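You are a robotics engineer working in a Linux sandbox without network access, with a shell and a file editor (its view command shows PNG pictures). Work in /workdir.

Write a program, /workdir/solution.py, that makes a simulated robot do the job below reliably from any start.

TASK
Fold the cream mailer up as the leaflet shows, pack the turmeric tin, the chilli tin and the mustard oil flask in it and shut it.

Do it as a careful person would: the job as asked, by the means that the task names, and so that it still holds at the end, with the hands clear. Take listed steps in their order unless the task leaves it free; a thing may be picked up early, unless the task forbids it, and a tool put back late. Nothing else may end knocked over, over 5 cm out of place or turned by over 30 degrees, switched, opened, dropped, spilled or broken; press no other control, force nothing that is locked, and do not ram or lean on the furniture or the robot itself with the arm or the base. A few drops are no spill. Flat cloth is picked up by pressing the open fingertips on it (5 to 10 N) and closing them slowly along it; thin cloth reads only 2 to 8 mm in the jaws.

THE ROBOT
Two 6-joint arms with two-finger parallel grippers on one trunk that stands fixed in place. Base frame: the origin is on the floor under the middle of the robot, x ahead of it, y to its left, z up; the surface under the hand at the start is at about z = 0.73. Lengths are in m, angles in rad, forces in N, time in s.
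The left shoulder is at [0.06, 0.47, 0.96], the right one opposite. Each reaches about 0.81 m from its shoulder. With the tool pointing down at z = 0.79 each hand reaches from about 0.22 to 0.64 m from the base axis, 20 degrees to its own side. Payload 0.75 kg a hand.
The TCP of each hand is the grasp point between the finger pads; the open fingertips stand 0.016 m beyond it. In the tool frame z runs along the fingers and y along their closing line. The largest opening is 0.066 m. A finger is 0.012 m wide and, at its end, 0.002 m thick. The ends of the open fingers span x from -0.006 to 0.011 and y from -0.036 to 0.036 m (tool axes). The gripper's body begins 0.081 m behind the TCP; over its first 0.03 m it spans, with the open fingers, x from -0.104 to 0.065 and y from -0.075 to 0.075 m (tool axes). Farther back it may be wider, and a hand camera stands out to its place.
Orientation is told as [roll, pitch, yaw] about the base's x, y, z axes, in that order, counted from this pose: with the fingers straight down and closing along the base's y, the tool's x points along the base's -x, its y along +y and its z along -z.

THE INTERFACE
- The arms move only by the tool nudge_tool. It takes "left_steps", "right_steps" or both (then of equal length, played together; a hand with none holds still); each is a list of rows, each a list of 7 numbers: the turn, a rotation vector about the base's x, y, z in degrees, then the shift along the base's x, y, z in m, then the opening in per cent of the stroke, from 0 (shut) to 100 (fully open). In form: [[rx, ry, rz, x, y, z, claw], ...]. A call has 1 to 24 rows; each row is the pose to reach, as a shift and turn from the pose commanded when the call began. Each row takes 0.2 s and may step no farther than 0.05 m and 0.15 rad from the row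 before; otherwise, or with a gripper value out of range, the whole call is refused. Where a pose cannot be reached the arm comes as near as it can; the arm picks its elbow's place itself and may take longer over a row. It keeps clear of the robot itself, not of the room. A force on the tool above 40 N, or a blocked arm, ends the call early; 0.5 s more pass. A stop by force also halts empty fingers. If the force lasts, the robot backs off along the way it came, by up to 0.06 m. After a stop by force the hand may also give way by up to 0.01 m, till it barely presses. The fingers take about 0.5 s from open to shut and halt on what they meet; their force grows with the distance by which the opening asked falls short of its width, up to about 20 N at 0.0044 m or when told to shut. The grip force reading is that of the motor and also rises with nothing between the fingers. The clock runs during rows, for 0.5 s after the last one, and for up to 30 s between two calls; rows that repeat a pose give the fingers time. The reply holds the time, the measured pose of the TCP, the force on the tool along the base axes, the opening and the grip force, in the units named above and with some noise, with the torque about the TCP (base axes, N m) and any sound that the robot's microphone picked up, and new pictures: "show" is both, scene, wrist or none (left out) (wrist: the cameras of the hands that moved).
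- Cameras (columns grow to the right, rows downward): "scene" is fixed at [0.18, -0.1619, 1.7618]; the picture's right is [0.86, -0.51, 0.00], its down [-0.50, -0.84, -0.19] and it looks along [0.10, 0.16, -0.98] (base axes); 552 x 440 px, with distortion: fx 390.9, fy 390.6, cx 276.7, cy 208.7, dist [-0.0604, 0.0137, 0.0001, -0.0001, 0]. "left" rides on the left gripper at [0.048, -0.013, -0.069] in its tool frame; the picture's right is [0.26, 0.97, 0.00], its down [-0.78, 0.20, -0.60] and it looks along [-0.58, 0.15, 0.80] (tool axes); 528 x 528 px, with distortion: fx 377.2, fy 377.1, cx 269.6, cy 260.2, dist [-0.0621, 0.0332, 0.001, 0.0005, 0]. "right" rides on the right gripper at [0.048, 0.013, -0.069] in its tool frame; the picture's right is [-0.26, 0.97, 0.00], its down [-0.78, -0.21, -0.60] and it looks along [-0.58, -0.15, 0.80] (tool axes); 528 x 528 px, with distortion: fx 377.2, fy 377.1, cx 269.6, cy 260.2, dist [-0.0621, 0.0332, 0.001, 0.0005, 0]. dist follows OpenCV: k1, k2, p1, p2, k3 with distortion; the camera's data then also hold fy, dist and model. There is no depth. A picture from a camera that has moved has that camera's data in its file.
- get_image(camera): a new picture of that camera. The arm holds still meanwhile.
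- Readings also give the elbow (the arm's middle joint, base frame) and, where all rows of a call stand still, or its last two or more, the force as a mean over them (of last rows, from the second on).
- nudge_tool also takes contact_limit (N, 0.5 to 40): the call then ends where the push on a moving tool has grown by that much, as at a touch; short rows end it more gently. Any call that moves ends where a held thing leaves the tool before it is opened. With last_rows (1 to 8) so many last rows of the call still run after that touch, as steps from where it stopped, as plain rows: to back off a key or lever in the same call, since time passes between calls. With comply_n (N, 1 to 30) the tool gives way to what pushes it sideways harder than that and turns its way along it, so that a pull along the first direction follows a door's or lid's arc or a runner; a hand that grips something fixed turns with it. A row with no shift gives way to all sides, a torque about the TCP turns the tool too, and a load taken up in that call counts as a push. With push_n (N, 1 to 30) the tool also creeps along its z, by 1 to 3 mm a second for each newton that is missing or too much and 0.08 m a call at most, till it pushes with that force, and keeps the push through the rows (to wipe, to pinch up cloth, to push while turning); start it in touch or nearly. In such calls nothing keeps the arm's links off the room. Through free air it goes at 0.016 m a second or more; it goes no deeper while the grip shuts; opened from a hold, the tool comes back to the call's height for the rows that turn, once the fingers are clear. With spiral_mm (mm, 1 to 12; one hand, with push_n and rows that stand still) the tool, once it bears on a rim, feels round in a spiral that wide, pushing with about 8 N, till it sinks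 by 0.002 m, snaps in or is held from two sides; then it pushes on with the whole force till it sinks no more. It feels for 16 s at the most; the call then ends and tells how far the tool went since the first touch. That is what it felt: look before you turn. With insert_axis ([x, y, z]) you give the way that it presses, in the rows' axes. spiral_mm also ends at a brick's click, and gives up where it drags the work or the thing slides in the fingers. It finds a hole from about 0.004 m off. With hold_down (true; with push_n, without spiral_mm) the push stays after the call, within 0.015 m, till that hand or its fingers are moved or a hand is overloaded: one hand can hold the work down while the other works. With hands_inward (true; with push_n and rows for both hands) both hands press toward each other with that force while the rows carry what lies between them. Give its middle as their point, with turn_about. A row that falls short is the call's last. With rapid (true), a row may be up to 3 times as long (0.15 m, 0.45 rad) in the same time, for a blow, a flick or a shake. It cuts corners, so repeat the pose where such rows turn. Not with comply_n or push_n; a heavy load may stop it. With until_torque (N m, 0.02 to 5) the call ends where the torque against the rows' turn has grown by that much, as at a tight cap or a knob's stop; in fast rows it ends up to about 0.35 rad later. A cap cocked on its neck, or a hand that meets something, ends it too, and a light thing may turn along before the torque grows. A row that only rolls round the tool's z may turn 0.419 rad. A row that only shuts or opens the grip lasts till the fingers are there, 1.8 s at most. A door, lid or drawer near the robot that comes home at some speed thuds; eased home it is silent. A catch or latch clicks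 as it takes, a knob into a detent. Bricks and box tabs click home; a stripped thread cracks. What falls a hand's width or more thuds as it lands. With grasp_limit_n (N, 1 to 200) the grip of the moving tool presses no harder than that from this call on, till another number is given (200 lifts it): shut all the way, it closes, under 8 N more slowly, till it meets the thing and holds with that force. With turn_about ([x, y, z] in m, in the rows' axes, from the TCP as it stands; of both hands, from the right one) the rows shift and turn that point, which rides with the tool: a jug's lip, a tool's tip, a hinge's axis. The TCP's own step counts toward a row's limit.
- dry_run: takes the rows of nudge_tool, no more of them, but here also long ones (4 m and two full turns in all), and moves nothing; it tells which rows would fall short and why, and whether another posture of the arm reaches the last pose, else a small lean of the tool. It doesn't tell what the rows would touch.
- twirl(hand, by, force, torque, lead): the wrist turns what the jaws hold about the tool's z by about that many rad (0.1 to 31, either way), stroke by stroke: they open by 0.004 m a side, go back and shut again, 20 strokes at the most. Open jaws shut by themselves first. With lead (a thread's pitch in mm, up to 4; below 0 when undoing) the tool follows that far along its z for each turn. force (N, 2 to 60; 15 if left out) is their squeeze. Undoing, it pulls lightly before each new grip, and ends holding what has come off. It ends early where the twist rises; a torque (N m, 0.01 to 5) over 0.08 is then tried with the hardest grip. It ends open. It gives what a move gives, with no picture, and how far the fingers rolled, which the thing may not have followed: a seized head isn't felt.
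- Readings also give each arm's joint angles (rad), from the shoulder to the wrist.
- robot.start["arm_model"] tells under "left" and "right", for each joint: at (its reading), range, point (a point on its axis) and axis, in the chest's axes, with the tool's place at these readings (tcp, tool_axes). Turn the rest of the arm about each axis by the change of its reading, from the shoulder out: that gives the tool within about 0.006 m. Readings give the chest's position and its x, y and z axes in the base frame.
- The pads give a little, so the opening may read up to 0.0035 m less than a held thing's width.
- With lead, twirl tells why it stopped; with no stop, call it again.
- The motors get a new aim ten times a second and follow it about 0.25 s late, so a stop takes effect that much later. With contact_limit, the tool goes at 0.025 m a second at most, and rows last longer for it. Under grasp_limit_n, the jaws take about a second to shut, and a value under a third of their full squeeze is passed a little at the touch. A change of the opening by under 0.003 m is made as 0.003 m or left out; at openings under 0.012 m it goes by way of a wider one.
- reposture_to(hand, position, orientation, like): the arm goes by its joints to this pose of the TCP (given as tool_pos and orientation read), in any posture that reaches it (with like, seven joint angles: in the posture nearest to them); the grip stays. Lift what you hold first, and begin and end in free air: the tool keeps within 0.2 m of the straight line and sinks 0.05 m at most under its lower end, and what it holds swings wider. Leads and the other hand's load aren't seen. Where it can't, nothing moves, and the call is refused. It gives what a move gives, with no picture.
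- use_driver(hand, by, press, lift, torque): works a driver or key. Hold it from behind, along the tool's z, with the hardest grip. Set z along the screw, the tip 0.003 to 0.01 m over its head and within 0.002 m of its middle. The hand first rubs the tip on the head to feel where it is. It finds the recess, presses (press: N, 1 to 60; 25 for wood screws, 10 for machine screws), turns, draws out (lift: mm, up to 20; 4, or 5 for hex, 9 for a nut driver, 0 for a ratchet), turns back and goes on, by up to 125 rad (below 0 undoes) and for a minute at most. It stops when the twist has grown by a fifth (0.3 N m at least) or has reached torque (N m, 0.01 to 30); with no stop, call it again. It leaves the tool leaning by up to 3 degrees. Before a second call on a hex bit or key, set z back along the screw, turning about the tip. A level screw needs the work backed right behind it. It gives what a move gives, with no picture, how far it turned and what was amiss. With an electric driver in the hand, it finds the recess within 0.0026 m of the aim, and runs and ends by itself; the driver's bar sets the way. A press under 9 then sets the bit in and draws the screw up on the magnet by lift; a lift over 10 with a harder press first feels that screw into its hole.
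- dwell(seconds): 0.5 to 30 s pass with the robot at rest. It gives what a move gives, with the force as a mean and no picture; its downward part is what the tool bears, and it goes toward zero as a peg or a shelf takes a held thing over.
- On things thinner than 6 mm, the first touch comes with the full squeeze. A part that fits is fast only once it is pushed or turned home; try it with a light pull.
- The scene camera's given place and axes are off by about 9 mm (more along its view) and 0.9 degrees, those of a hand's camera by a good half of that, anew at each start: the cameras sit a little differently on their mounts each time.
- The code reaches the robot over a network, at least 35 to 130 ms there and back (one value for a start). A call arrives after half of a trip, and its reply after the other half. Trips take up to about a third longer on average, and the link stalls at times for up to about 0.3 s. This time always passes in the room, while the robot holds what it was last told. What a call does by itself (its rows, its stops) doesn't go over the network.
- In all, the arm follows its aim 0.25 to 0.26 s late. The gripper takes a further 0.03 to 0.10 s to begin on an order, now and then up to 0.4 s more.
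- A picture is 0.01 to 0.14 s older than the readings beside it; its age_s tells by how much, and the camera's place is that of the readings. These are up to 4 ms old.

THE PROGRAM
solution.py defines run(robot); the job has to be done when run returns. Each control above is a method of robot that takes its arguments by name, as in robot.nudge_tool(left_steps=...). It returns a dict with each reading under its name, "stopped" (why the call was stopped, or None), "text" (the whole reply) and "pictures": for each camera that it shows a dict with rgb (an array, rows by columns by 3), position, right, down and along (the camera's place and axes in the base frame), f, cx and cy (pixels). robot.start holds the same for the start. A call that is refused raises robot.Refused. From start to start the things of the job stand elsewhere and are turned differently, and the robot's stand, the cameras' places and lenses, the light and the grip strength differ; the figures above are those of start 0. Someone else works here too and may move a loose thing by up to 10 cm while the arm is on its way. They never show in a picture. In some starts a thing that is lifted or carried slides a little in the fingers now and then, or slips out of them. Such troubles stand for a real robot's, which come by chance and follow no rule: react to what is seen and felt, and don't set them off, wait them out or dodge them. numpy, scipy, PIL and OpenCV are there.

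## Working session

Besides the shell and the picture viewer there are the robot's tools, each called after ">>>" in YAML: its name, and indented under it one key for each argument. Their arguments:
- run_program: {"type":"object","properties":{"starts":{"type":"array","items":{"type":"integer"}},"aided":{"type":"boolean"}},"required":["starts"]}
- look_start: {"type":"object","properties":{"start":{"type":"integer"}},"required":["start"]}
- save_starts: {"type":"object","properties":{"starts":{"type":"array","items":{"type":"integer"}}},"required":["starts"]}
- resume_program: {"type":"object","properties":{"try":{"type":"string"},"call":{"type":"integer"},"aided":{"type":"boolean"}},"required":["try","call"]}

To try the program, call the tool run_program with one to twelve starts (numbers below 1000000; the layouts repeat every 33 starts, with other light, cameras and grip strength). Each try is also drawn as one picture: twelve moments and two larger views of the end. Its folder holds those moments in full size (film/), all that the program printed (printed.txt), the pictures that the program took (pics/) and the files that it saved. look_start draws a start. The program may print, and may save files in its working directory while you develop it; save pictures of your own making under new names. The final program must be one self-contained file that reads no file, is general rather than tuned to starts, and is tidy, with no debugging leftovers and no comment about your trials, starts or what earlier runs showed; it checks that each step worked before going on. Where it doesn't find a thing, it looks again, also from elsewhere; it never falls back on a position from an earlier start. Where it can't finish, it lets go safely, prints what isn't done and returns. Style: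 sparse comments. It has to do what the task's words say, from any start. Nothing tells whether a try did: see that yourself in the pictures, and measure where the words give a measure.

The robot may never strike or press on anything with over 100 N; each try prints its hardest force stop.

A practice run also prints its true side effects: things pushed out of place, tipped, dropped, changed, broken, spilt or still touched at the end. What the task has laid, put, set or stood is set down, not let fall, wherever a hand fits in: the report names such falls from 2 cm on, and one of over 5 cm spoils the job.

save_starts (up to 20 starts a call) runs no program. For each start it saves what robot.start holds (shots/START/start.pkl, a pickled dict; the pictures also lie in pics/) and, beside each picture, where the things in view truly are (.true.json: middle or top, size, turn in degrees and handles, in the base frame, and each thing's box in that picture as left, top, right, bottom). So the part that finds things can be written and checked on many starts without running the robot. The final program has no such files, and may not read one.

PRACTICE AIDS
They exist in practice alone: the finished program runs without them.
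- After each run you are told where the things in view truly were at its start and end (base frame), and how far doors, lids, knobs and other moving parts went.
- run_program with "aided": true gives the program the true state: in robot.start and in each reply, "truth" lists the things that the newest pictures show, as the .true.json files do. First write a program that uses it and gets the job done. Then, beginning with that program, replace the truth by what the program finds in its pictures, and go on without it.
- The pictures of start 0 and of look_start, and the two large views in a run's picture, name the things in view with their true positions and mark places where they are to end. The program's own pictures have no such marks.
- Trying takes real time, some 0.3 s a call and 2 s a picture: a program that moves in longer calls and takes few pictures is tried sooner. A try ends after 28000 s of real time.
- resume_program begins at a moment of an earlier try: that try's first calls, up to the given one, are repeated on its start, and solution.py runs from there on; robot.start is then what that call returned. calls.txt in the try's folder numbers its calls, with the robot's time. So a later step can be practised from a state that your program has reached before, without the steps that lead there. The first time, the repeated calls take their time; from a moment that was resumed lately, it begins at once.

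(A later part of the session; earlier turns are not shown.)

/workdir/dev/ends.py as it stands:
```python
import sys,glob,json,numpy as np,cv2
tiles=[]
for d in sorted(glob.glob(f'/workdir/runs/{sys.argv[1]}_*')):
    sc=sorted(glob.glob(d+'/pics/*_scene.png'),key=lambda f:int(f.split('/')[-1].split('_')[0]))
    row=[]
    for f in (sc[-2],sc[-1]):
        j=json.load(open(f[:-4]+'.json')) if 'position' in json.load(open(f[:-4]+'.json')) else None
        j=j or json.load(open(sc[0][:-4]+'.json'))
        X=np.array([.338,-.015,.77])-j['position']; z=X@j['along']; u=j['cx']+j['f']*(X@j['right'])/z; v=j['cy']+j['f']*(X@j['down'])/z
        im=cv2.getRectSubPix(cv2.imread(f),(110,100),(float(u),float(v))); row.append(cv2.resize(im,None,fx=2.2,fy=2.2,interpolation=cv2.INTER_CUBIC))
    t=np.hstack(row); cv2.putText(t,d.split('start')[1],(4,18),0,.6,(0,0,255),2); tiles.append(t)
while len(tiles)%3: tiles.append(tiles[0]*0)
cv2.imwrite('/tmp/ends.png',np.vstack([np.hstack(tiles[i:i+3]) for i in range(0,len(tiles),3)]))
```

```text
truly, parts that move: cream mailer right outer wall turns from 90 (shut) to 0 (open) degrees: 0 at the start, 0 to 90.8 on the way, 89.5 at the end; cream mailer left inner wall turns from 90 (shut) to 0 (open) degrees: -0 at the start, -0 to 106.4 on the way, 82.8 at the end; cream mailer right front ear turns from 90 (shut) to 0 (open) degrees: -0 at the start, -25 to 164.1 on the way, 89.4 at the end; cream mailer right wall top turns from 90 (shut) to 0 (open) degrees: -0 at the start, -0 to 97.9 on the way, 97 at the end; cream mailer front wall turns from 90 (shut) to 0 (open) degrees: 0 at the start, 0 to 148.1 on the way, 89 at the end; cream mailer right back ear turns from 90 (shut) to 0 (open) degrees: 0 at the start, -1 to 166.2 on the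 way, 89.4 at the end; cream mailer left wall top turns from 90 (shut) to 0 (open) degrees: -0 at the start, -1.4 to 102.8 on the way, 96.4 at the end; cream mailer back wall turns from 90 (shut) to 0 (open) degrees: -0 at the start, -0.1 to 144 on the way, 91.5 at the end
The mailer is folded, packed and shut.

start 4982: the program ran to its end; ended at 745 s after 312 calls; force stops 0; side effects: none; picture: runs/085_start4982/film.png
truly, at the start (base frame, m): cream mailer middle [0.398, -0.02, 0.743], turned -90.0 degrees; turmeric tin middle [0.435, 0.328, 0.755], turned -13.0 degrees; cream mailer inside top [0.402, -0.02, 0.744], turned -90.0 degrees; chilli tin middle [0.57, 0.148, 0.755], turned 173.0 degrees; mustard oil flask middle [0.459, -0.332, 0.752], turned -117.0 degrees; cream mailer right outer wall middle [0.398, -0.137, 0.743], turned to 0.0 degrees (shut 90.0, open 0.0); cream mailer right wall top middle [0.398, -0.165, 0.743], turned to -0.0 degrees (shut 90.0, open 0.0); cream mailer right inner wall middle [0.398, -0.193, 0.743], turned to -0.0 degrees (shut 90.0, open 0.0); cream mailer right back ear middle [0.473, -0.13, 0.743], turned to 0.0 degrees (shut 90.0, open 0.0); cream mailer right front ear middle [0.323, -0.13, 0.743], turned to -0.0 degrees (shut 90.0, open 0.0); cream mailer back wall middle [0.475, -0.02, 0.743], turned to -0.0 degrees (shut 90.0, open 0.0); cream mailer front wall middle [0.321, -0.02, 0.743], turned to 0.0 degrees (shut 90.0, open 0.0); blue styling board middle [0.463, -0.02, 0.736], turned -90.0 degrees; cream mailer right lid wing middle [0.552, -0.122, 0.743], turned to 0.0 degrees (shut 90.0, open 0.0); cream mailer lid middle [0.551, -0.02, 0.743], turned to -0.0 degrees (shut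 90.0, open 0.0); cream mailer left front ear middle [0.323, 0.09, 0.743], turned to -0.0 degrees (shut 90.0, open 0.0)
truly, at the end (base frame, m): cream mailer left wall top middle [0.333, 0.078, 0.795], turned to 95.9 degrees (shut 90.0, open 0.0); cream mailer right wall top middle [0.332, -0.1, 0.795], turned to 86.2 degrees (shut 90.0, open 0.0); cream mailer left outer wall middle [0.333, 0.08, 0.769], turned to 89.5 degrees (shut 90.0, open 0.0); cream mailer left lid wing middle [0.332, 0.071, 0.774], turned to 92.6 degrees (shut 90.0, open 0.0); cream mailer right outer wall middle [0.332, -0.102, 0.769], turned to 89.5 degrees (shut 90.0, open 0.0); cream mailer right lid wing middle [0.331, -0.093, 0.774], turned to 90.0 degrees (shut 90.0, open 0.0); cream mailer left inner wall middle [0.333, 0.075, 0.769], turned to 83.2 degrees (shut 90.0, open 0.0); cream mailer right inner wall middle [0.332, -0.097, 0.77], turned to 93.0 degrees (shut 90.0, open 0.0); cream mailer lid middle [0.332, -0.011, 0.793], turned to 90.8 degrees (shut 90.0, open 0.0); cream mailer front wall middle [0.281, -0.011, 0.769], turned to 89.0 degrees (shut 90.0, open 0.0); cream mailer tuck flap middle [0.283, -0.011, 0.768], turned to 88.8 degrees (shut 90.0, open 0.0); cream mailer back wall middle [0.383, -0.011, 0.769], turned to 91.5 degrees (shut 90.0, open 0.0); blue styling board middle [0.463, -0.02, 0.736], turned -90.0 degrees
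truly, parts that move: cream mailer right outer wall turns from 90 (shut) to 0 (open) degrees: 0 at the start, 0 to 90.7 on the way, 89.5 at the end; cream mailer right wall top turns from 90 (shut) to 0 (open) degrees: -0 at the start, -0.2 to 93.4 on the way, 86.2 at the end; cream mailer right inner wall turns from 90 (shut) to 0 (open) degrees: -0 at the start, -0.9 to 107.1 on the way, 93 at the end; cream mailer right back ear turns from 90 (shut) to 0 (open) degrees: 0 at the start, -1 to 165.2 on the way, 89.5 at the end; cream mailer right front ear turns from 90 (shut) to 0 (open) degrees: -0 at the start, -27.7 to 159.5 on the way, 89.4 at the end; cream mailer back wall turns from 90 (shut) to 0 (open) degrees: -0 at the start, -0 to 144.7 on the way, 91.5 at the end; cream mailer front wall turns from 90 (shut) to 0 (open) degrees: 0 at the start, 0 to 149.1 on the way, 89 at the end; cream mailer right lid wing turns from 90 (shut) to 0 (open) degrees: 0 at the start, -5.9 to 172 on the way, 90 at the end
The mailer is folded, packed and shut.
```

```bash
cd /workdir; python3 dev/ends.py 085; ls runs/085_start4973; cat runs/085_start4973/printed.txt; ls runs/085_start4973/pics | head -80
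```

```text
calls.txt
film
film.png
pics
printed.txt
solution.py
Not done: fold the mailer up, pack the turmeric tin, pack the chilli tin, pack the mustard oil flask, shut the mailer (the flat mailer was not found).
000_left.json
000_left.png
000_right.json
000_right.png
000_scene.json
000_scene.png
003_scene.json
003_scene.png
005_left.json
005_left.png
008_left.json
008_left.png
010_left.json
010_left.png
013_left.json
013_left.png
015_left.json
015_left.png
018_left.json
018_left.png
020_left.json
020_left.png
024_right.json
024_right.png
027_right.json
027_right.png
029_right.json
029_right.png
032_right.json
032_right.png
034_right.json
034_right.png
037_right.json
037_right.png
039_right.json
039_right.png
044_scene.json
044_scene.png
046_left.json
046_left.png
049_left.json
049_left.png
051_left.json
051_left.png
054_left.json
054_left.png
056_left.json
056_left.png
059_left.json
059_left.png
061_left.json
061_left.png
065_right.json
065_right.png
068_right.json
068_right.png
070_right.json
070_right.png
073_right.json
073_right.png
075_right.json
075_right.png
078_right.json
078_right.png
080_right.json
080_right.png
085_scene.json
085_scene.png
087_left.json
087_left.png
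090_left.json
090_left.png
092_left.json
092_left.png
094_left.json
094_left.png
097_left.json
097_left.png
099_left.json
099_left.png
```

```bash
cd /workdir; cat dev/a_core.py dev/b_cal.py
```

```text
"""Fold a roll-end mailer, pack two tins and a flask in it and shut it.

Lengths are in mm and angles in degrees, except for joint angles and at the robot's interface.
"""
import contextlib
import itertools
import re
from collections import Counter, namedtuple

import cv2
import numpy as np
from scipy.optimize import least_squares
from scipy.spatial.transform import Rotation

D = np.pi / 180
HANDS = ('left', 'right')
SIDE = {'left': 1, 'right': -1}
OTHER = {'left': 'right', 'right': 'left'}
DOWN = np.diag([-1., 1., -1.])
STROKE = 66.
FINGER = np.array([(-1.5, 0, 15.5), (8.5, 0, 15.5), (-1.5, 1.8, 15.5), (8.5, 1.8, 15.5),
                   (-24, 2, -42), (30, 2, -42), (-24, 23, -42), (30, 23, -42)])
BOARD_Z = 742.
CARD = 1.5


class Trouble(Exception):
    pass


# ---------------------------------------------------------------- geometry

def vec(*v):
    return np.array(v, float)


def unit(v):
    return v / (np.linalg.norm(v, axis=-1, keepdims=True) + 1e-12)


def sin(a):
    return np.sin(a * D)


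def cos(a):
    return np.cos(a * D)


def rx(a):
    c, s = cos(a), sin(a)
    return np.array([[1, 0, 0], [0, c, -s], [0, s, c]])


def ry(a):
    c, s = cos(a), sin(a)
    return np.array([[c, 0, s], [0, 1, 0], [-s, 0, c]])


def rz(a):
    c, s = cos(a), sin(a)
    return np.array([[c, -s, 0], [s, c, 0], [0, 0, 1]])


def turn(v):
    return cv2.Rodrigues(np.asarray(v, float) * D)[0]


def turn_of(R):
    return Rotation.from_matrix(R).as_rotvec() / D


def shifted(pose, x):
    return pose[0] + x[:3], turn(x[3:6]) @ pose[1]


def lean(azimuth, tilt, spin=0):
    """Fingers down, spun about the vertical, then leaning so that they point toward the azimuth."""
    return rz(azimuth) @ ry(-tilt) @ rz(spin - azimuth) @ DOWN


# ---------------------------------------------------------------- arms

UPPER, FORE, WRIST = vec(59.5, 0, 300), 300., 199.8
Q_LOW = vec(-3.05, -1.81, 0.04, -3.05, -1.83, -3.05)
Q_HIGH = vec(3.05, 1.22, 3.10, 3.05, 2.19, 3.05)
STIFFNESS = vec(150, 250, 230, 40, 130, 10)
ARM_SPREAD = np.r_[[1.5] * 6, [6.] * 3, [.5] * 3, 4, 4, 1.5, .4, .4]


def shoulder(hand):
    return vec(60, 470 * SIDE[hand], 960)


def forward(hand, q):
    s, a = -SIDE[hand], q / D
    A = rz(s * a[0]) @ ry(a[1])
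    B = A @ ry(a[2])
    R = B @ rz(s * a[3]) @ ry(a[4]) @ rz(s * a[5])
    return shoulder(hand) + A @ UPPER + B[:, 2] * FORE + R[:, 2] * WRIST, R


def inverse(hand, p, R):
    s = -SIDE[hand]
    w = p - R[:, 2] * WRIST - shoulder(hand)
    upper, crank = np.linalg.norm(UPPER), np.arctan2(UPPER[0], UPPER[2])
    c = (w @ w - upper ** 2 - FORE ** 2) / (2 * upper * FORE)
    if abs(c) > 1:
        return None
    bend, waist = np.arccos(c), np.arctan2(w[1], w[0])
    lift = np.arctan2(np.hypot(w[0], w[1]), w[2]) - np.arctan2(FORE * np.sin(bend), upper + FORE * c) - crank
    M = (rz(waist / D) @ ry((lift + bend + crank) / D)).T @ R
    return vec(s * waist, lift, bend + crank, s * np.arctan2(M[1, 2], M[0, 2]),
               np.arccos(np.clip(M[2, 2], -1, 1)), s * np.arctan2(M[2, 1], -M[2, 0]))


def sag_and_play(q):
    """How far each joint rests off its command under gravity, and the half width of its friction band."""
    lift, fore = q[1], q[1] + q[2]
    hand = np.sin(fore) * np.cos(q[4]) + np.cos(fore) * np.sin(q[4]) * np.cos(q[3])
    elbow = 3.43 * np.sin(fore) + .79 * hand
    torque = elbow + 5.97 * np.sin(lift) + .99 * np.cos(lift)
    sag = vec(0, .21 * torque - .05, .25 + .025 * elbow, 0, .12 * hand, 0)
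    return sag * D, vec(.17, .41 + .1 * torque, .4, .18, .27, .19) * D


class Arm:
    """One arm with its calibration: joint offsets, camera mount and foot."""

    def __init__(self, hand, start):
        self.hand = hand
        p, R = self.read_pose(start)
        c, Rc = given_pose(start['pictures'][hand])
        self.mount = R.T @ (c - p), R.T @ Rc
        self.cal = np.zeros(17)
        self.command, self.anchored = None, False
        self.heading = np.zeros(6)
        self.update(start)
        self.goal, self.load = self.q, np.zeros(6)
        self.claw, self.push, self.finger = self.gap, np.zeros(3), 0

    def read_pose(self, reply):
        R = Rotation.from_euler('xyz', reply[self.hand + '_orientation']).as_matrix() @ DOWN
        return 1000 * vec(*reply[self.hand + '_tool_pos']), R

    def update(self, reply):
        q = vec(*reply[self.hand + '_joint angles'])[[0, 1, 3, 4, 5, 6]]
        fine = inverse(self.hand, *self.read_pose(reply))
        self.q = (q + fine) / 2 if fine is not None and np.abs(fine - q).max() < .006 else q
        self.gap = 1000 * reply[self.hand + '_finger_gap']
        self.force = vec(*reply[self.hand + '_force'])

    def halt(self):
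        """After a stop the robot commands the pose that keeps the arm where it is; that is known only roughly."""
        self.command = Pose(*forward(self.hand, self.q - .85 * sag_and_play(self.q)[0]), self.gap)
        self.anchored = False

    def stand(self):
        self.halt()
        self.goal, self.push, self.heading, self.load = self.q, np.zeros(3), np.zeros(6), np.zeros(6)

    def pose(self, q=None, cal=None):
        cal = self.cal if cal is None else cal
        p, R = forward(self.hand, (self.q if q is None else q) + cal[:6] * D)
        foot, o = turn([cal[15], cal[16], 0]), shoulder(self.hand)
        return o + foot @ (p - o) + cal[12:15], foot @ R

    def camera(self, q=None, cal=None):
        p, R = self.pose(q, cal)
        c, Rc = shifted(self.mount, (self.cal if cal is None else cal)[6:12])
        return p + R @ c, R @ Rc

    def solve(self, p, R):
        foot, o = turn([self.cal[15], self.cal[16], 0]), shoulder(self.hand)
        q = inverse(self.hand, o + foot.T @ (p - self.cal[12:15] - o), foot.T @ R)
        if q is None:
            return None
        q = q - self.cal[:6] * D
        return q if (q > Q_LOW + .03).all() and (q < Q_HIGH - .03).all() and q[2] > .36 else None

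    def reach(self, pose):
        """The joints for a pose; at the limit of its reach the hand leans a little about the fingertip."""
        tip = tip_point(pose.gap, pose.finger)
        axis = unit(np.cross(pose.R[:, 2], pose.p - shoulder(self.hand)))
        for angle in np.arange(0, 10.1, .5):
            R = turn(axis * angle) @ pose.R
            q = self.solve(pose.p + (pose.R - R) @ tip, R)
            if q is not None:
                return q
        raise Trouble(f'the {self.hand} hand cannot reach its place')

    def give(self, q, point, force):
        """The joints' deflection under a force that the hand exerts at a point."""
        p, R = self.pose(q)
        local = R.T @ (point - p)
        moved = [self.pose(q + dq) for dq in np.eye(6) * 1e-4]
        return np.array([(m[0] + m[1] @ local - point) @ force for m in moved]) * 10 / STIFFNESS

    def drive(self, q, load=np.zeros(6)):
        """The joint command that brings the soft joints to q: their friction opposes motion and a growing load."""
        sag, play = sag_and_play(q)
        sign = np.sign(load)
        growth = np.maximum(np.abs(load) - np.maximum(sign * self.load, 0), 0)
        self.heading = np.clip(self.heading + (q - self.goal + sign * growth) / (.12 * D), -1, 1)
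        self.goal, self.load = q, load
        return q + load - sag + .9 * play * self.heading

    def order(self, q, pose):
        """The pose to command so that the hand comes to the given one, with the push that it asks for."""
        load = self.give(q, pose.p + pose.R @ tip_point(pose.gap, pose.finger), pose.push) if pose.push.any() else np.zeros(6)
        self.claw, self.push, self.finger = pose.gap, pose.push, pose.finger
        return Pose(*forward(self.hand, self.drive(q, load)), pose.gap)


# ---------------------------------------------------------------- cameras

def given_pose(pic):
    u, _, vt = np.linalg.svd(np.array([pic['right'], pic['down'], pic['along']], float).T)
    return 1000 * vec(*pic['position']), u @ vt


def balanced(rgb):
    """Undo exposure and colour cast by the board, which is the bluest large thing in view."""
    soft = cv2.GaussianBlur(rgb, (0, 0), .7)
    lit = soft[soft[..., 2] > 45]
    if len(lit) < 5000:
        return soft
    blueness = lit[:, 2] / (lit[:, 0] + 1)
    board = lit[blueness > .87 * np.sort(blueness)[-4000]]
    image = rgb * (vec(85, 102, 121) / np.percentile(board, 65, axis=0)).astype(np.float32)
    return cv2.GaussianBlur(np.where(rgb > 252, image.max(-1, keepdims=True), image), (0, 0), .7)


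class View:
    """A picture, its colours balanced on the blue board, with the camera's pose and the hand's that carries it."""

    def __init__(self, pic, pose, q=None, hand=None):
        self.rgb = np.ascontiguousarray(pic['rgb'])
        self.soft = balanced(self.rgb.astype(np.float32))
        self.K = np.array([[pic['f'], 0, pic['cx']], [0, pic.get('fy', pic['f']), pic['cy']], [0, 0, 1.]])
        self.dist = vec(*pic.get('dist', [0] * 5))
        self.size = vec(*self.rgb.shape[1::-1])
        self.pose, self.q, self.hand = pose, q, hand

    def project(self, P, pose=None):
        c, R = self.pose if pose is None else pose
        X = (P - c) @ R
        z = np.maximum(X[..., 2], .1)
        x, y = X[..., 0] / z, X[..., 1] / z
        k1, k2, p1, p2, k3 = self.dist
        r2 = np.minimum(x * x + y * y, 2.)
        g = 1 + r2 * (k1 + r2 * (k2 + r2 * k3))
        u = x * g + 2 * p1 * np.clip(x * y, -2, 2) + p2 * (r2 + 2 * np.minimum(x * x, 2))
        v = y * g + 2 * p2 * np.clip(x * y, -2, 2) + p1 * (r2 + 2 * np.minimum(y * y, 2))
        return np.stack([u, v], -1) * self.K[[0, 1], [0, 1]] + self.K[:2, 2]

    def on_plane(self, uv, z):
        n = cv2.undistortPoints(np.array(uv, float).reshape(-1, 1, 2), self.K, self.dist).reshape(-1, 2)
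        rays = np.c_[n, np.ones(len(n))] @ self.pose[1].T
        return self.pose[0] + rays * ((z - self.pose[0][2]) / rays[:, 2])[:, None]

    def sample(self, uv, image=None):
        uv = np.clip(uv, -1e4, 1e4).astype(np.float32)
        return cv2.remap(self.soft if image is None else image, uv[..., 0], uv[..., 1], cv2.INTER_LINEAR)

    def inside(self, uv, margin=6):
        return ((uv > margin) & (uv < self.size - 1 - margin)).all(-1)

    def covered(self):
        """Where the robot hides the view: the fingers of the camera's own hand, or else whatever is dark."""
        if self.hand is None:
            dark = ((self.soft.max(-1) < 75) & ~is_blue(self.soft)).astype(np.uint8)
            return cv2.dilate(cv2.morphologyEx(dark, cv2.MORPH_OPEN, np.ones((4, 4))), np.ones((7, 7))) > 0
        mask = np.zeros(self.soft.shape[:2], np.uint8)
        for finger in (1, -1):
            outline = np.linspace(FINGER[:4], FINGER[4:], 12).reshape(-1, 3) + [0, self.hand.gap / 2, 0]
            uv = self.project(self.hand.p + outline * [1, finger, 1] @ self.hand.R.T)
            cv2.fillConvexPoly(mask, cv2.convexHull(np.clip(uv, -2e3, 2e3).astype(np.int32)), 1)
        return cv2.dilate(mask, np.ones((17, 17))) > 0

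    def mask(self, corners):
        """The part of the picture that shows a patch of the board's plane."""
        grid = np.mgrid[1.5:self.size[1]:4, 1.5:self.size[0]:4]
        points = self.on_plane(grid[::-1].reshape(2, -1).T, BOARD_Z)[:, None, :2] - corners
        edges = np.roll(corners, -1, 0) - corners
        sides = points[..., 0] * edges[:, 1] - points[..., 1] * edges[:, 0]
        within = ((sides > 0).all(1) | (sides < 0).all(1)).reshape(grid.shape[1:])
        return cv2.resize(within.astype(np.float32), self.rgb.shape[1::-1])

    def from_above(self, xs, ys, z, image=None):
        X, Y = np.meshgrid(xs, ys, indexing='ij')
        return self.sample(self.project(np.stack([X, Y, np.full(X.shape, z)], -1)), image)


def is_blue(c):
    return (c[..., 2] > 1.15 * c[..., 0]) & (c[..., 2] > 32)


def is_cream(c):
    return (c[..., 0] > .97 * c[..., 2]) & (c[..., 0] > 90) & (c[..., 2] > .6 * c[..., 0])


# ---------------------------------------------------------------- the flat blank

HALF_BLANK = np.array([
    (-103.1, 10.5), (-103.1, 89), (-101.6, 89.2), (-100.2, 110.4), (-85.7, 135.5), (-57.1, 135.5), (-53.6, 132),
    (-53.1, 91), (-52, 91), (-52, 145), (-49, 145.2), (-46, 198.4), (46, 198.4), (49, 145.2), (52, 145), (52, 91),
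    (53.1, 91), (53.6, 132), (57.1, 135.5), (85.7, 135.5), (100.2, 110.4), (101.6, 89.2), (103, 89), (105.2, 82.1),
    (107.6, 93.9), (116.3, 105.2), (129, 115.9), (147.4, 126.8), (183.3, 126.8), (198.5, 83.8), (202.9, 84),
    (202.9, 78.7), (231.9, 78.8), (239.5, 75.6), (246.5, 69.8), (249.4, 60.3), (249.4, 0)])
BLANK = np.r_[HALF_BLANK, HALF_BLANK[::-1] * [1, -1]]
OUTER_EDGES = 0, 2, 3, 4, 10, 11, 12, 18, 19, 20, 24, 25, 26, 27, 28, 31, 32, 33, 34, 35


def blank_edges():
    points, normals = [], []
    for i in OUTER_EDGES:
        a, b = HALF_BLANK[i], HALF_BLANK[i + 1]
        length, t = np.linalg.norm(b - a), unit(b - a)
        for d in np.arange(3, length - 2, 4.):
            for s in (1, -1):
                points.append([*((a + t * d) * [1, s]), 0])
                normals.append([-t[1], t[0] * s, 0])
    return np.array(points), np.array(normals)


def match_blank(view, centre, reach, yaws):
    """Coarse place (x, y, yaw) of the flat blank in the view, with the share of it that was seen."""
    step = 3.
    xs = centre[0] + np.arange(-140 - reach, 290 + reach, step)
    ys = centre[1] + np.arange(-240 - reach, 240 + reach, step)
    top = view.from_above(xs, ys, BOARD_Z + CARD)
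    seen = is_cream(top).astype(np.float32) - is_blue(top)
    best = (-1, None)
    for yaw in yaws:
        shape = np.zeros((int(430 / step), int(480 / step)), np.uint8)
        corners = (BLANK @ rz(yaw)[:2, :2].T + [140, 240]) / step
        cv2.fillPoly(shape, [np.round(corners[:, ::-1] * 16).astype(np.int32)], 1, shift=4)
        ring = cv2.dilate(shape, np.ones((9, 9), np.uint8)) - shape
        rim = shape - cv2.erode(shape, np.ones((9, 9), np.uint8))
        pattern = rim.astype(np.float32) - ring
        _, score, _, (j, i) = cv2.minMaxLoc(cv2.matchTemplate(seen, pattern, cv2.TM_CCORR) / np.abs(pattern).sum())
        if score > best[0]:
            best = score, vec(xs[i] + 140, ys[j] + 240, yaw)
    return best


def find_board(view, place):
    """The corners of the blue board on which the blank lies."""
    xs, ys = place[0] + np.arange(-250, 450, 2.), place[1] + np.arange(-550, 550, 2.)
    top = view.from_above(xs, ys, BOARD_Z)
    blue = cv2.morphologyEx((is_blue(top) & (top[..., 2] > 70)).astype(np.uint8), cv2.MORPH_OPEN, np.ones((7, 7)))
    _, parts, stats, _ = cv2.connectedComponentsWithStats(blue)
    large = np.isin(parts, 1 + np.flatnonzero(stats[1:, 4] > 600)).astype(np.uint8)
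    return cv2.boxPoints(cv2.minAreaRect(cv2.findNonZero(large)))[:, ::-1] * 2 + [xs[0], ys[0]]


def find_leaflet(view, place):
    """The x at which the leaflet, which stands behind the board, is in the flat blank's way."""
    xs, ys = place[0] + np.arange(264, 420, 2.), place[1] + np.arange(-90, 91, 4.)
    top = view.from_above(xs, ys, BOARD_Z)
    pale = (top[..., 2] > .75 * top[..., 0]) & (top[..., 0] > 110) & ~is_blue(top)
    return min(xs[pale.mean(1) > .12], default=xs[-1]) + 10


def edge_profiles(view, pose, P, along, out, reach):
    uv = view.project(P, pose)
    t = unit(view.project(P + along, pose) - uv)
    n = np.c_[t[:, 1], -t[:, 0]]
    n *= np.where(((view.project(P + out, pose) - uv) * n).sum(1) < 0, -1, 1)[:, None]
    d = np.arange(-reach - 5, reach + 5.01, .5)
    return uv, n, d, view.sample(uv[:, None] + n[:, None] * d[None, :, None])


def peak(d, slope, score):
    i, k = np.arange(len(score)), np.clip(score.argmax(1), 1, len(d) - 2)
    a, b, c = slope[i, k - 1], slope[i, k], slope[i, k + 1]
    return d[k] + .5 * np.clip((a - c) / (2 * (a - 2 * b + c) - 1e-9), -1, 1), score[i, k]


def fit_camera(view, place):
    """The camera's pose from the outline of the blank that lies at place, and the pose's information matrix."""
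    P, N = blank_edges()
    P, N = P @ rz(place[2]).T + [place[0], place[1], BOARD_Z + CARD], N @ rz(place[2]).T
    pose = view.pose
    for reach in (20, 14, 8, 4, 3, 2):
        uv, n, d, colour = edge_profiles(view, pose, P, np.cross([0, 0, 1], N), N, reach)
        slope = -np.gradient(colour[..., 0], axis=1) * 2
        wanted = np.zeros(slope.shape, bool)
        wanted[:, 10:-10] = is_blue(colour)[:, 20:] & is_cream(colour)[:, 4:-16]
        offset, strength = peak(d, slope, slope * wanted)
        ok = (strength > 8) & view.inside(uv)
        if ok.sum() < 40:
            return None
        found = (uv + n * offset[:, None])[ok]
        for _ in range(3):
            e, *others = [((view.project(P[ok], shifted(pose, x)) - found) * n[ok]).sum(1)
                          for x in np.r_[np.zeros((1, 6)), np.eye(6) * .01]]
            J = (np.array(others) - e).T / .01
            w = 1 / (1 + (e / max(.4, reach / 5)) ** 2)
            H = J.T @ (J * w[:, None]) + np.diag([.1] * 3 + [.3] * 3) * (reach ** 2 / 4 if reach > 4 else .01)
            pose = shifted(pose, -np.linalg.solve(H, J.T @ (w * e)))
    return (pose, H / .4 ** 2) if np.median(np.abs(e)) < .5 else None


def locate_camera(view, place, reach):
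    score, seen = match_blank(view, place, reach, place[2] + np.arange(-8, 9, 2))
    if score < .08:
        return None
    R = rz(place[2] - seen[2])
    view.pose = R @ (view.pose[0] - [*seen[:2], 0]) + [*place[:2], 0], R @ view.pose[1]
    return fit_camera(view, place)


# ---------------------------------------------------------------- motion

def tip_point(gap, finger):
    """Middle of a fingertip's inner edge in the tool frame; finger is +1 or -1, or 0 for between the two."""
    return vec(3.5, finger * gap / 2, 15.5)


Pose = namedtuple('Pose', 'p R gap push finger', defaults=(STROKE, np.zeros(3), 0))


def at(tip, R, gap=0., finger=0, push=(0, 0, 0)):
    return Pose(tip - R @ tip_point(gap, finger), R, gap, vec(*push), finger)


def between(a, b, u):
    p, gap, push, finger = (a[i] + (b[i] - a[i]) * u for i in (0, 2, 3, 4))
    return Pose(p, turn(turn_of(b.R @ a.R.T) * u) @ a.R, gap, push, finger)


class Robot:
    def __init__(self, robot):
        self.robot = robot
        self.arms = {h: Arm(h, robot.start) for h in HANDS}
        self.scene_pose = given_pose(robot.start['pictures']['scene'])
        self.reply = robot.start
        self.heard = ''

    def call(self, control, **arguments):
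        try:
            self.take(getattr(self.robot, control)(**arguments))
        except self.robot.Refused as refusal:
            for arm in self.arms.values():
                arm.stand()
            raise Trouble(f'the robot refused a move: {refusal}')

    def take(self, reply):
        self.reply = reply
        for arm in self.arms.values():
            arm.update(reply)
        self.heard += ' '.join(line for line in reply['text'].split('\n') if line.startswith('heard'))

    def aimed(self, hand):
        arm = self.arms[hand]
        return Pose(*arm.pose(arm.goal), arm.claw, arm.push, arm.finger)

    def anchor(self, hand, pose):
        """Move by the joints to an absolute pose, which makes the commanded pose known."""
        arm = self.arms[hand]
        q = arm.reach(pose)
        arm.goal, arm.push = arm.q, np.zeros(3)
        drive = arm.drive(q)
        p, R = forward(hand, drive)
        self.call('reposture_to', hand=hand, position=(p / 1000).tolist(), like=np.insert(drive, 2, 0).tolist(),
                  orientation=Rotation.from_matrix(R @ DOWN).as_euler('xyz').tolist())
        arm.command, arm.anchored = Pose(p, R, arm.claw), True

    def swing(self, hand, pose):
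        """The way to a pose by the joints, which takes the wrist round on the side that is free."""
        arm = self.arms[hand]
        q = arm.reach(pose)
        n = int(np.ceil(np.abs(q - arm.goal).max() / .5 + .01))
        start = self.aimed(hand)
        return [between(start, pose, u)._replace(R=arm.pose(arm.goal + (q - arm.goal) * u)[1])
                for u in np.arange(1, n + 1) / n]

    def move(self, speed=100., settle=0, holding=False, **paths):
        """Take the hands through their lists of (position, axes, gap), which are played together."""
        paths = {h: [self.aimed(h)] + (p if isinstance(p, list) else [p]) for h, p in paths.items()}
        count = max(len(p) for p in paths.values())
        rows = {h: [] for h in paths}
        for i in range(1, count):
            legs = {h: (p[min(i - 1, len(p) - 1)], p[min(i, len(p) - 1)]) for h, p in paths.items()}
            size = max(max(np.linalg.norm(b[0] - a[0]), 4 * np.linalg.norm(turn_of(b[1] @ a[1].T)), abs(b[2] - a[2]) / 2)
                       for a, b in legs.values())
            load = max(np.linalg.norm(b.push) - np.linalg.norm(a.push) for a, b in legs.values())
            n = max(1, int(np.ceil(max(size / (.2 * speed), load / 5) - .05)))
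            for h, (a, b) in legs.items():
                rows[h] += [between(a, b, (k + 1) / n) for k in range(n)]
        joints = {h: [self.arms[h].reach(r) for r in rows[h]] for h in rows}
        orders = [{h: self.arms[h].order(joints[h][i], rows[h][i]) for h in rows} for i in range(len(next(iter(rows.values()))))]
        self.play(orders + orders[-1:] * settle, holding)

    def short_steps(self, orders):
        steps = [{h: self.arms[h].command for h in orders[0]}]
        for now in orders:
            last = steps[-1]
            n = 1 + int(max(max(np.linalg.norm(now[h].p - last[h].p) / 49, np.linalg.norm(turn_of(now[h].R @ last[h].R.T)) / 8.5)
                            for h in now))
            steps += [{h: between(last[h], now[h], (k + 1) / n) for h in now} for k in range(n)]
        return steps[1:]

    def shortfall(self, hands):
        """What the robot says of rows that it could not reach. A near miss is let pass."""
        text = self.reply['text']
        misses = np.array(re.findall(r'short by ([\d.]+) m and ([\d.]+) rad', text), float)
        if misses.size and (misses < [.007, .04]).all():
            for h in hands:
                self.arms[h].anchored = False
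            return ''
        return next((line for line in text.split('\n') if re.search(r'\brow \d', line)), '')

    def play(self, orders, holding):
        """Run the orders. Card that folds away between the jaws counts as a slip, which matters only while holding."""
        slips = 0
        while orders:
            orders = self.short_steps(orders)
            batch, steps = orders[:24], {}
            for h in batch[0]:
                first, self.arms[h].command = self.arms[h].command, batch[-1][h]
                steps[h + '_steps'] = [[*turn_of(o[h].R @ first.R.T).tolist(), *((o[h].p - first.p) / 1000).tolist(),
                                        float(np.clip(100 * o[h].gap / STROKE, 0, 100))] for o in batch]
            self.call('nudge_tool', **steps)
            why = self.reply['stopped'] or self.shortfall(batch[0])
            if not why:
                orders = orders[24:]
            elif 'left the tool' in why and not holding and slips < 6:
                slips += 1
                row = re.search(r'row (\d+)', why)
                still = {h: arm.command for h, arm in self.arms.items()}
                orders = [{**still, **o} for o in orders[min(int(row[1]), len(batch)) - 1 if row else 0:]]
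                for arm in self.arms.values():
                    arm.halt()
            else:
                for arm in self.arms.values():
                    arm.stand()
                raise Trouble(f'a move ended early: {why}')

    def withdraw(self):
        """Open the hands a little where they are, and raise them."""
        poses = {h: self.aimed(h) for h in HANDS}
        for rise in (0, 110):
            try:
                self.move(60, 2, **{h: Pose(p.p + [0, 0, np.clip(BOARD_Z + 230 - p.p[2], 0, rise)], p.R,
                                            min(STROKE, self.arms[h].gap + 12)) for h, p in poses.items()})
            except Trouble as trouble:
                print(trouble)

    def wait(self, seconds):
        self.call('dwell', seconds=seconds)

    def look(self, camera):
        pic = self.robot.get_image(camera=camera)['pictures'][camera]
        if camera == 'scene':
            return View(pic, self.scene_pose)
        arm = self.arms[camera]
        c, Rc = given_pose(pic)
        R = Rc @ arm.mount[1].T
        q = inverse(camera, c - R @ arm.mount[0], R)
        q = q if q is not None and np.abs(q - arm.q).max() < .03 else arm.q
        return View(pic, arm.camera(q), q, Pose(*arm.pose(q), arm.gap))


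# ---------------------------------------------------------------- calibration

def parked(hand, aside=0):
    return Pose(vec(300, (360 + aside) * SIDE[hand], 970), DOWN)


def looking_at(arm, target, R, distance):
    c, Rc = arm.mount
    return Pose(target - R @ (c + unit(Rc[:, 2] + [.08, -.06 * SIDE[arm.hand], .06]) * distance), R)


def fit_arms(bot, shots, place):
    """Fit both arms' calibrations, and the frame that they share, to camera poses seen from the blank."""
    floor = np.diag([.2 ** 2] * 3 + [.04 ** 2] * 3)
    weights = [np.linalg.cholesky(np.linalg.inv(np.linalg.inv(H) + floor)).T for _, _, _, H in shots]
    origin = vec(place[0], place[1], 0)

    def moved(pose, x):
        return rz(x[2]) @ (pose[0] - origin) + origin + [x[0], x[1], 0], rz(x[2]) @ pose[1]

    def errors(x):
        cal = {'left': x[:17], 'right': x[17:34]}
        e = [x / np.r_[ARM_SPREAD, ARM_SPREAD, 20, 20, 1.5]]
        for (hand, view, pose, _), w in zip(shots, weights):
            (c, R), (c0, R0) = bot.arms[hand].camera(view.q, cal[hand]), moved(pose, x[34:])
            e.append(w @ np.r_[c - c0, cv2.Rodrigues(R @ R0.T)[0][:, 0] / D])
        return np.concatenate(e)

    fit = least_squares(errors, np.zeros(37), method='lm', x_scale=1., max_nfev=400)
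    x = fit.x
    bot.arms['left'].cal, bot.arms['right'].cal = x[:17], x[17:34]
    bot.scene_pose = moved(bot.scene_pose, x[34:])
    return place + x[34:], np.linalg.norm(fit.fun[37:].reshape(-1, 6), axis=1)


def look_round(bot, hand, place):
    """Pictures of the blank from many postures of an arm, each with the camera's pose and its information matrix."""
    arm, s, found = bot.arms[hand], SIDE[hand], []
    for x, y, azimuth, tilt, spin, distance in (
            (20, 90, -90, 30, 0, 260), (20, 70, -90, 5, -90, 250), (20, 110, -50, 5, -45, 210),
            (10, 110, 0, -20, 0, 240), (90, 100, 0, 5, 0, 220), (30, 70, -50, 25, 85, 270), (0, 100, -60, 15, 45, 210)):
        target = vec(max(place[0], 310) + x, place[1] + y * s, BOARD_Z)
        options = [looking_at(arm, target + [-.5 * k, s * k, 0], lean(azimuth * s, tilt + k / 5, spin * s), distance)
                   for k in (0, 15, 30, 45, 60, 75)]
        options = [o for o in options if arm.solve(o.p + [8, -8 * s, 0], o.R) is not None]
        if not options:
            continue
        with contextlib.suppress(Trouble):
            bot.move(140, 2, **{hand: options[0]})
            view = bot.look(hand)
            if seen := locate_camera(view, place, 45):
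                found.append((hand, view, *seen))
    bot.move(140, **{hand: parked(hand)})
    return found


def calibrate(bot):
    """Find the flat blank and calibrate on it. Returns its place and the views, the scene's last."""
    for aside in (0, 60, 120):
        bot.scene_pose = given_pose(bot.robot.start['pictures']['scene'])
        for h in HANDS:
            bot.arms[h].cal = np.zeros(17)
            bot.anchor(h, parked(h, aside))
        scene = bot.look('scene')
        score, place = match_blank(scene, vec(350, -50), 210, np.arange(-30, 31, 2))
        seen = fit_camera(scene, place) if score > .3 else None
        if seen is None:
            continue
        bot.scene_pose = seen[0]
        shots = look_round(bot, 'left', place) + look_round(bot, 'right', place)
        if min(sum(hand == h for hand, *_ in shots) for h in HANDS) < 4:
            continue
        place, misfit = fit_arms(bot, shots, place)
        if misfit.max() < 6:
            for hand, view, _, _ in shots:
                view.pose = bot.arms[hand].camera(view.q)
            scene.pose = bot.scene_pose
            return place, [View(bot.robot.start['pictures']['scene'], scene.pose), *(shot[1] for shot in shots), scene]
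    raise Trouble('the flat mailer was not found')
```

View /tmp/ends.png

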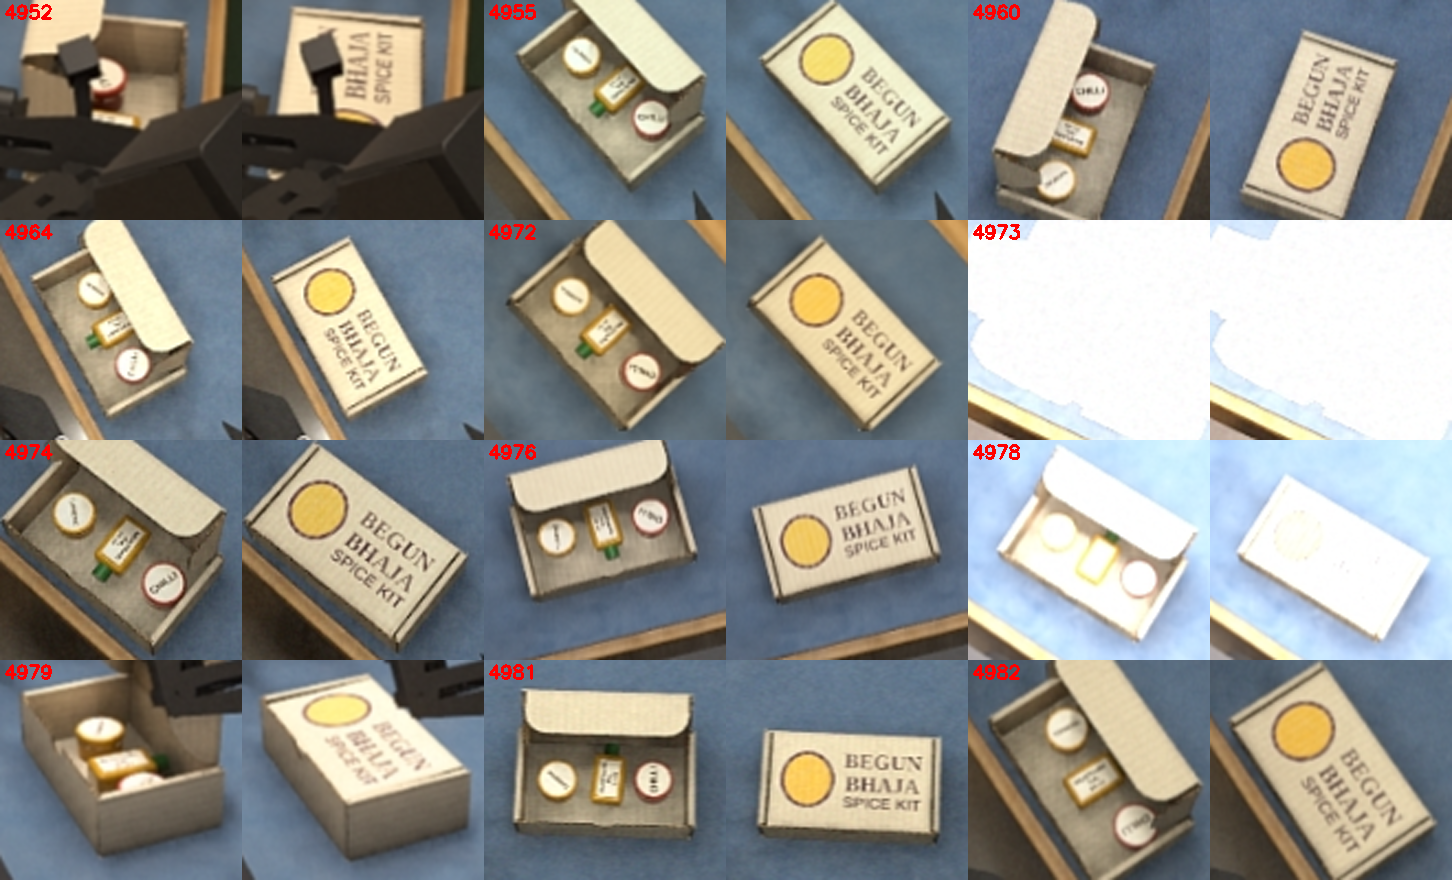

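```bash
cd /workdir; cat /tmp/cast.py; python3 - <<'E'
import cv2,glob,numpy as np
fs=sorted(glob.glob('runs/085_start4973/pics/0[0-3]*.png'))
ims=[]
for f in fs:
    im=cv2.resize(cv2.imread(f),(330,330),interpolation=cv2.INTER_AREA)
    cv2.putText(im,f.split('/')[-1][:-4],(4,16),0,.55,(0,0,255),2)
    ims.append(im)
while len(ims)%6: ims.append(np.zeros_like(ims[0]))
cv2.imwrite('/tmp/m.png',np.vstack([np.hstack(ims[i:i+6]) for i in range(0,len(ims),6)]))
E
```

```text
import sys,glob,json,numpy as np,cv2
sys.path.insert(0,'/workdir')
import solution as S
def load(f):
    j=json.load(open(f[:-4]+'.json'))
    if 'position' not in j:
        j=json.load(open(sorted(glob.glob(f.rsplit('/',1)[0]+'/000_'+f.split('_')[-1][:-4]+'.json'))[0]))
    j['rgb']=cv2.imread(f)[...,::-1]; return j
if __name__=='__main__':
  for n in ('003','006','009'):
    p=load(f'/workdir/runs/077_start2001/pics/{n}_scene.png')
    raw=cv2.GaussianBlur(p['rgb'].astype(np.float32),(0,0),.7)
    v=S.View(p,S.given_pose(p))
    pts=np.array([[300,200,742],[500,150,742],[300,-400,742],[520,-300,742],[348,-120,743],[500,-120,743]],float)
    uv=v.project(pts)
    print(n,'blue px',S.is_blue(raw).sum(),'raw',[raw[int(b),int(a)].round().tolist() for a,b in uv])
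    print('   balanced',[v.soft[int(b),int(a)].round().tolist() for a,b in uv])
    sc,pl=S.match_blank(v,S.vec(350,-50),210,np.arange(-30,31,2)); print('   ',sc,pl,S.fit_camera(v,pl) is not None)
```

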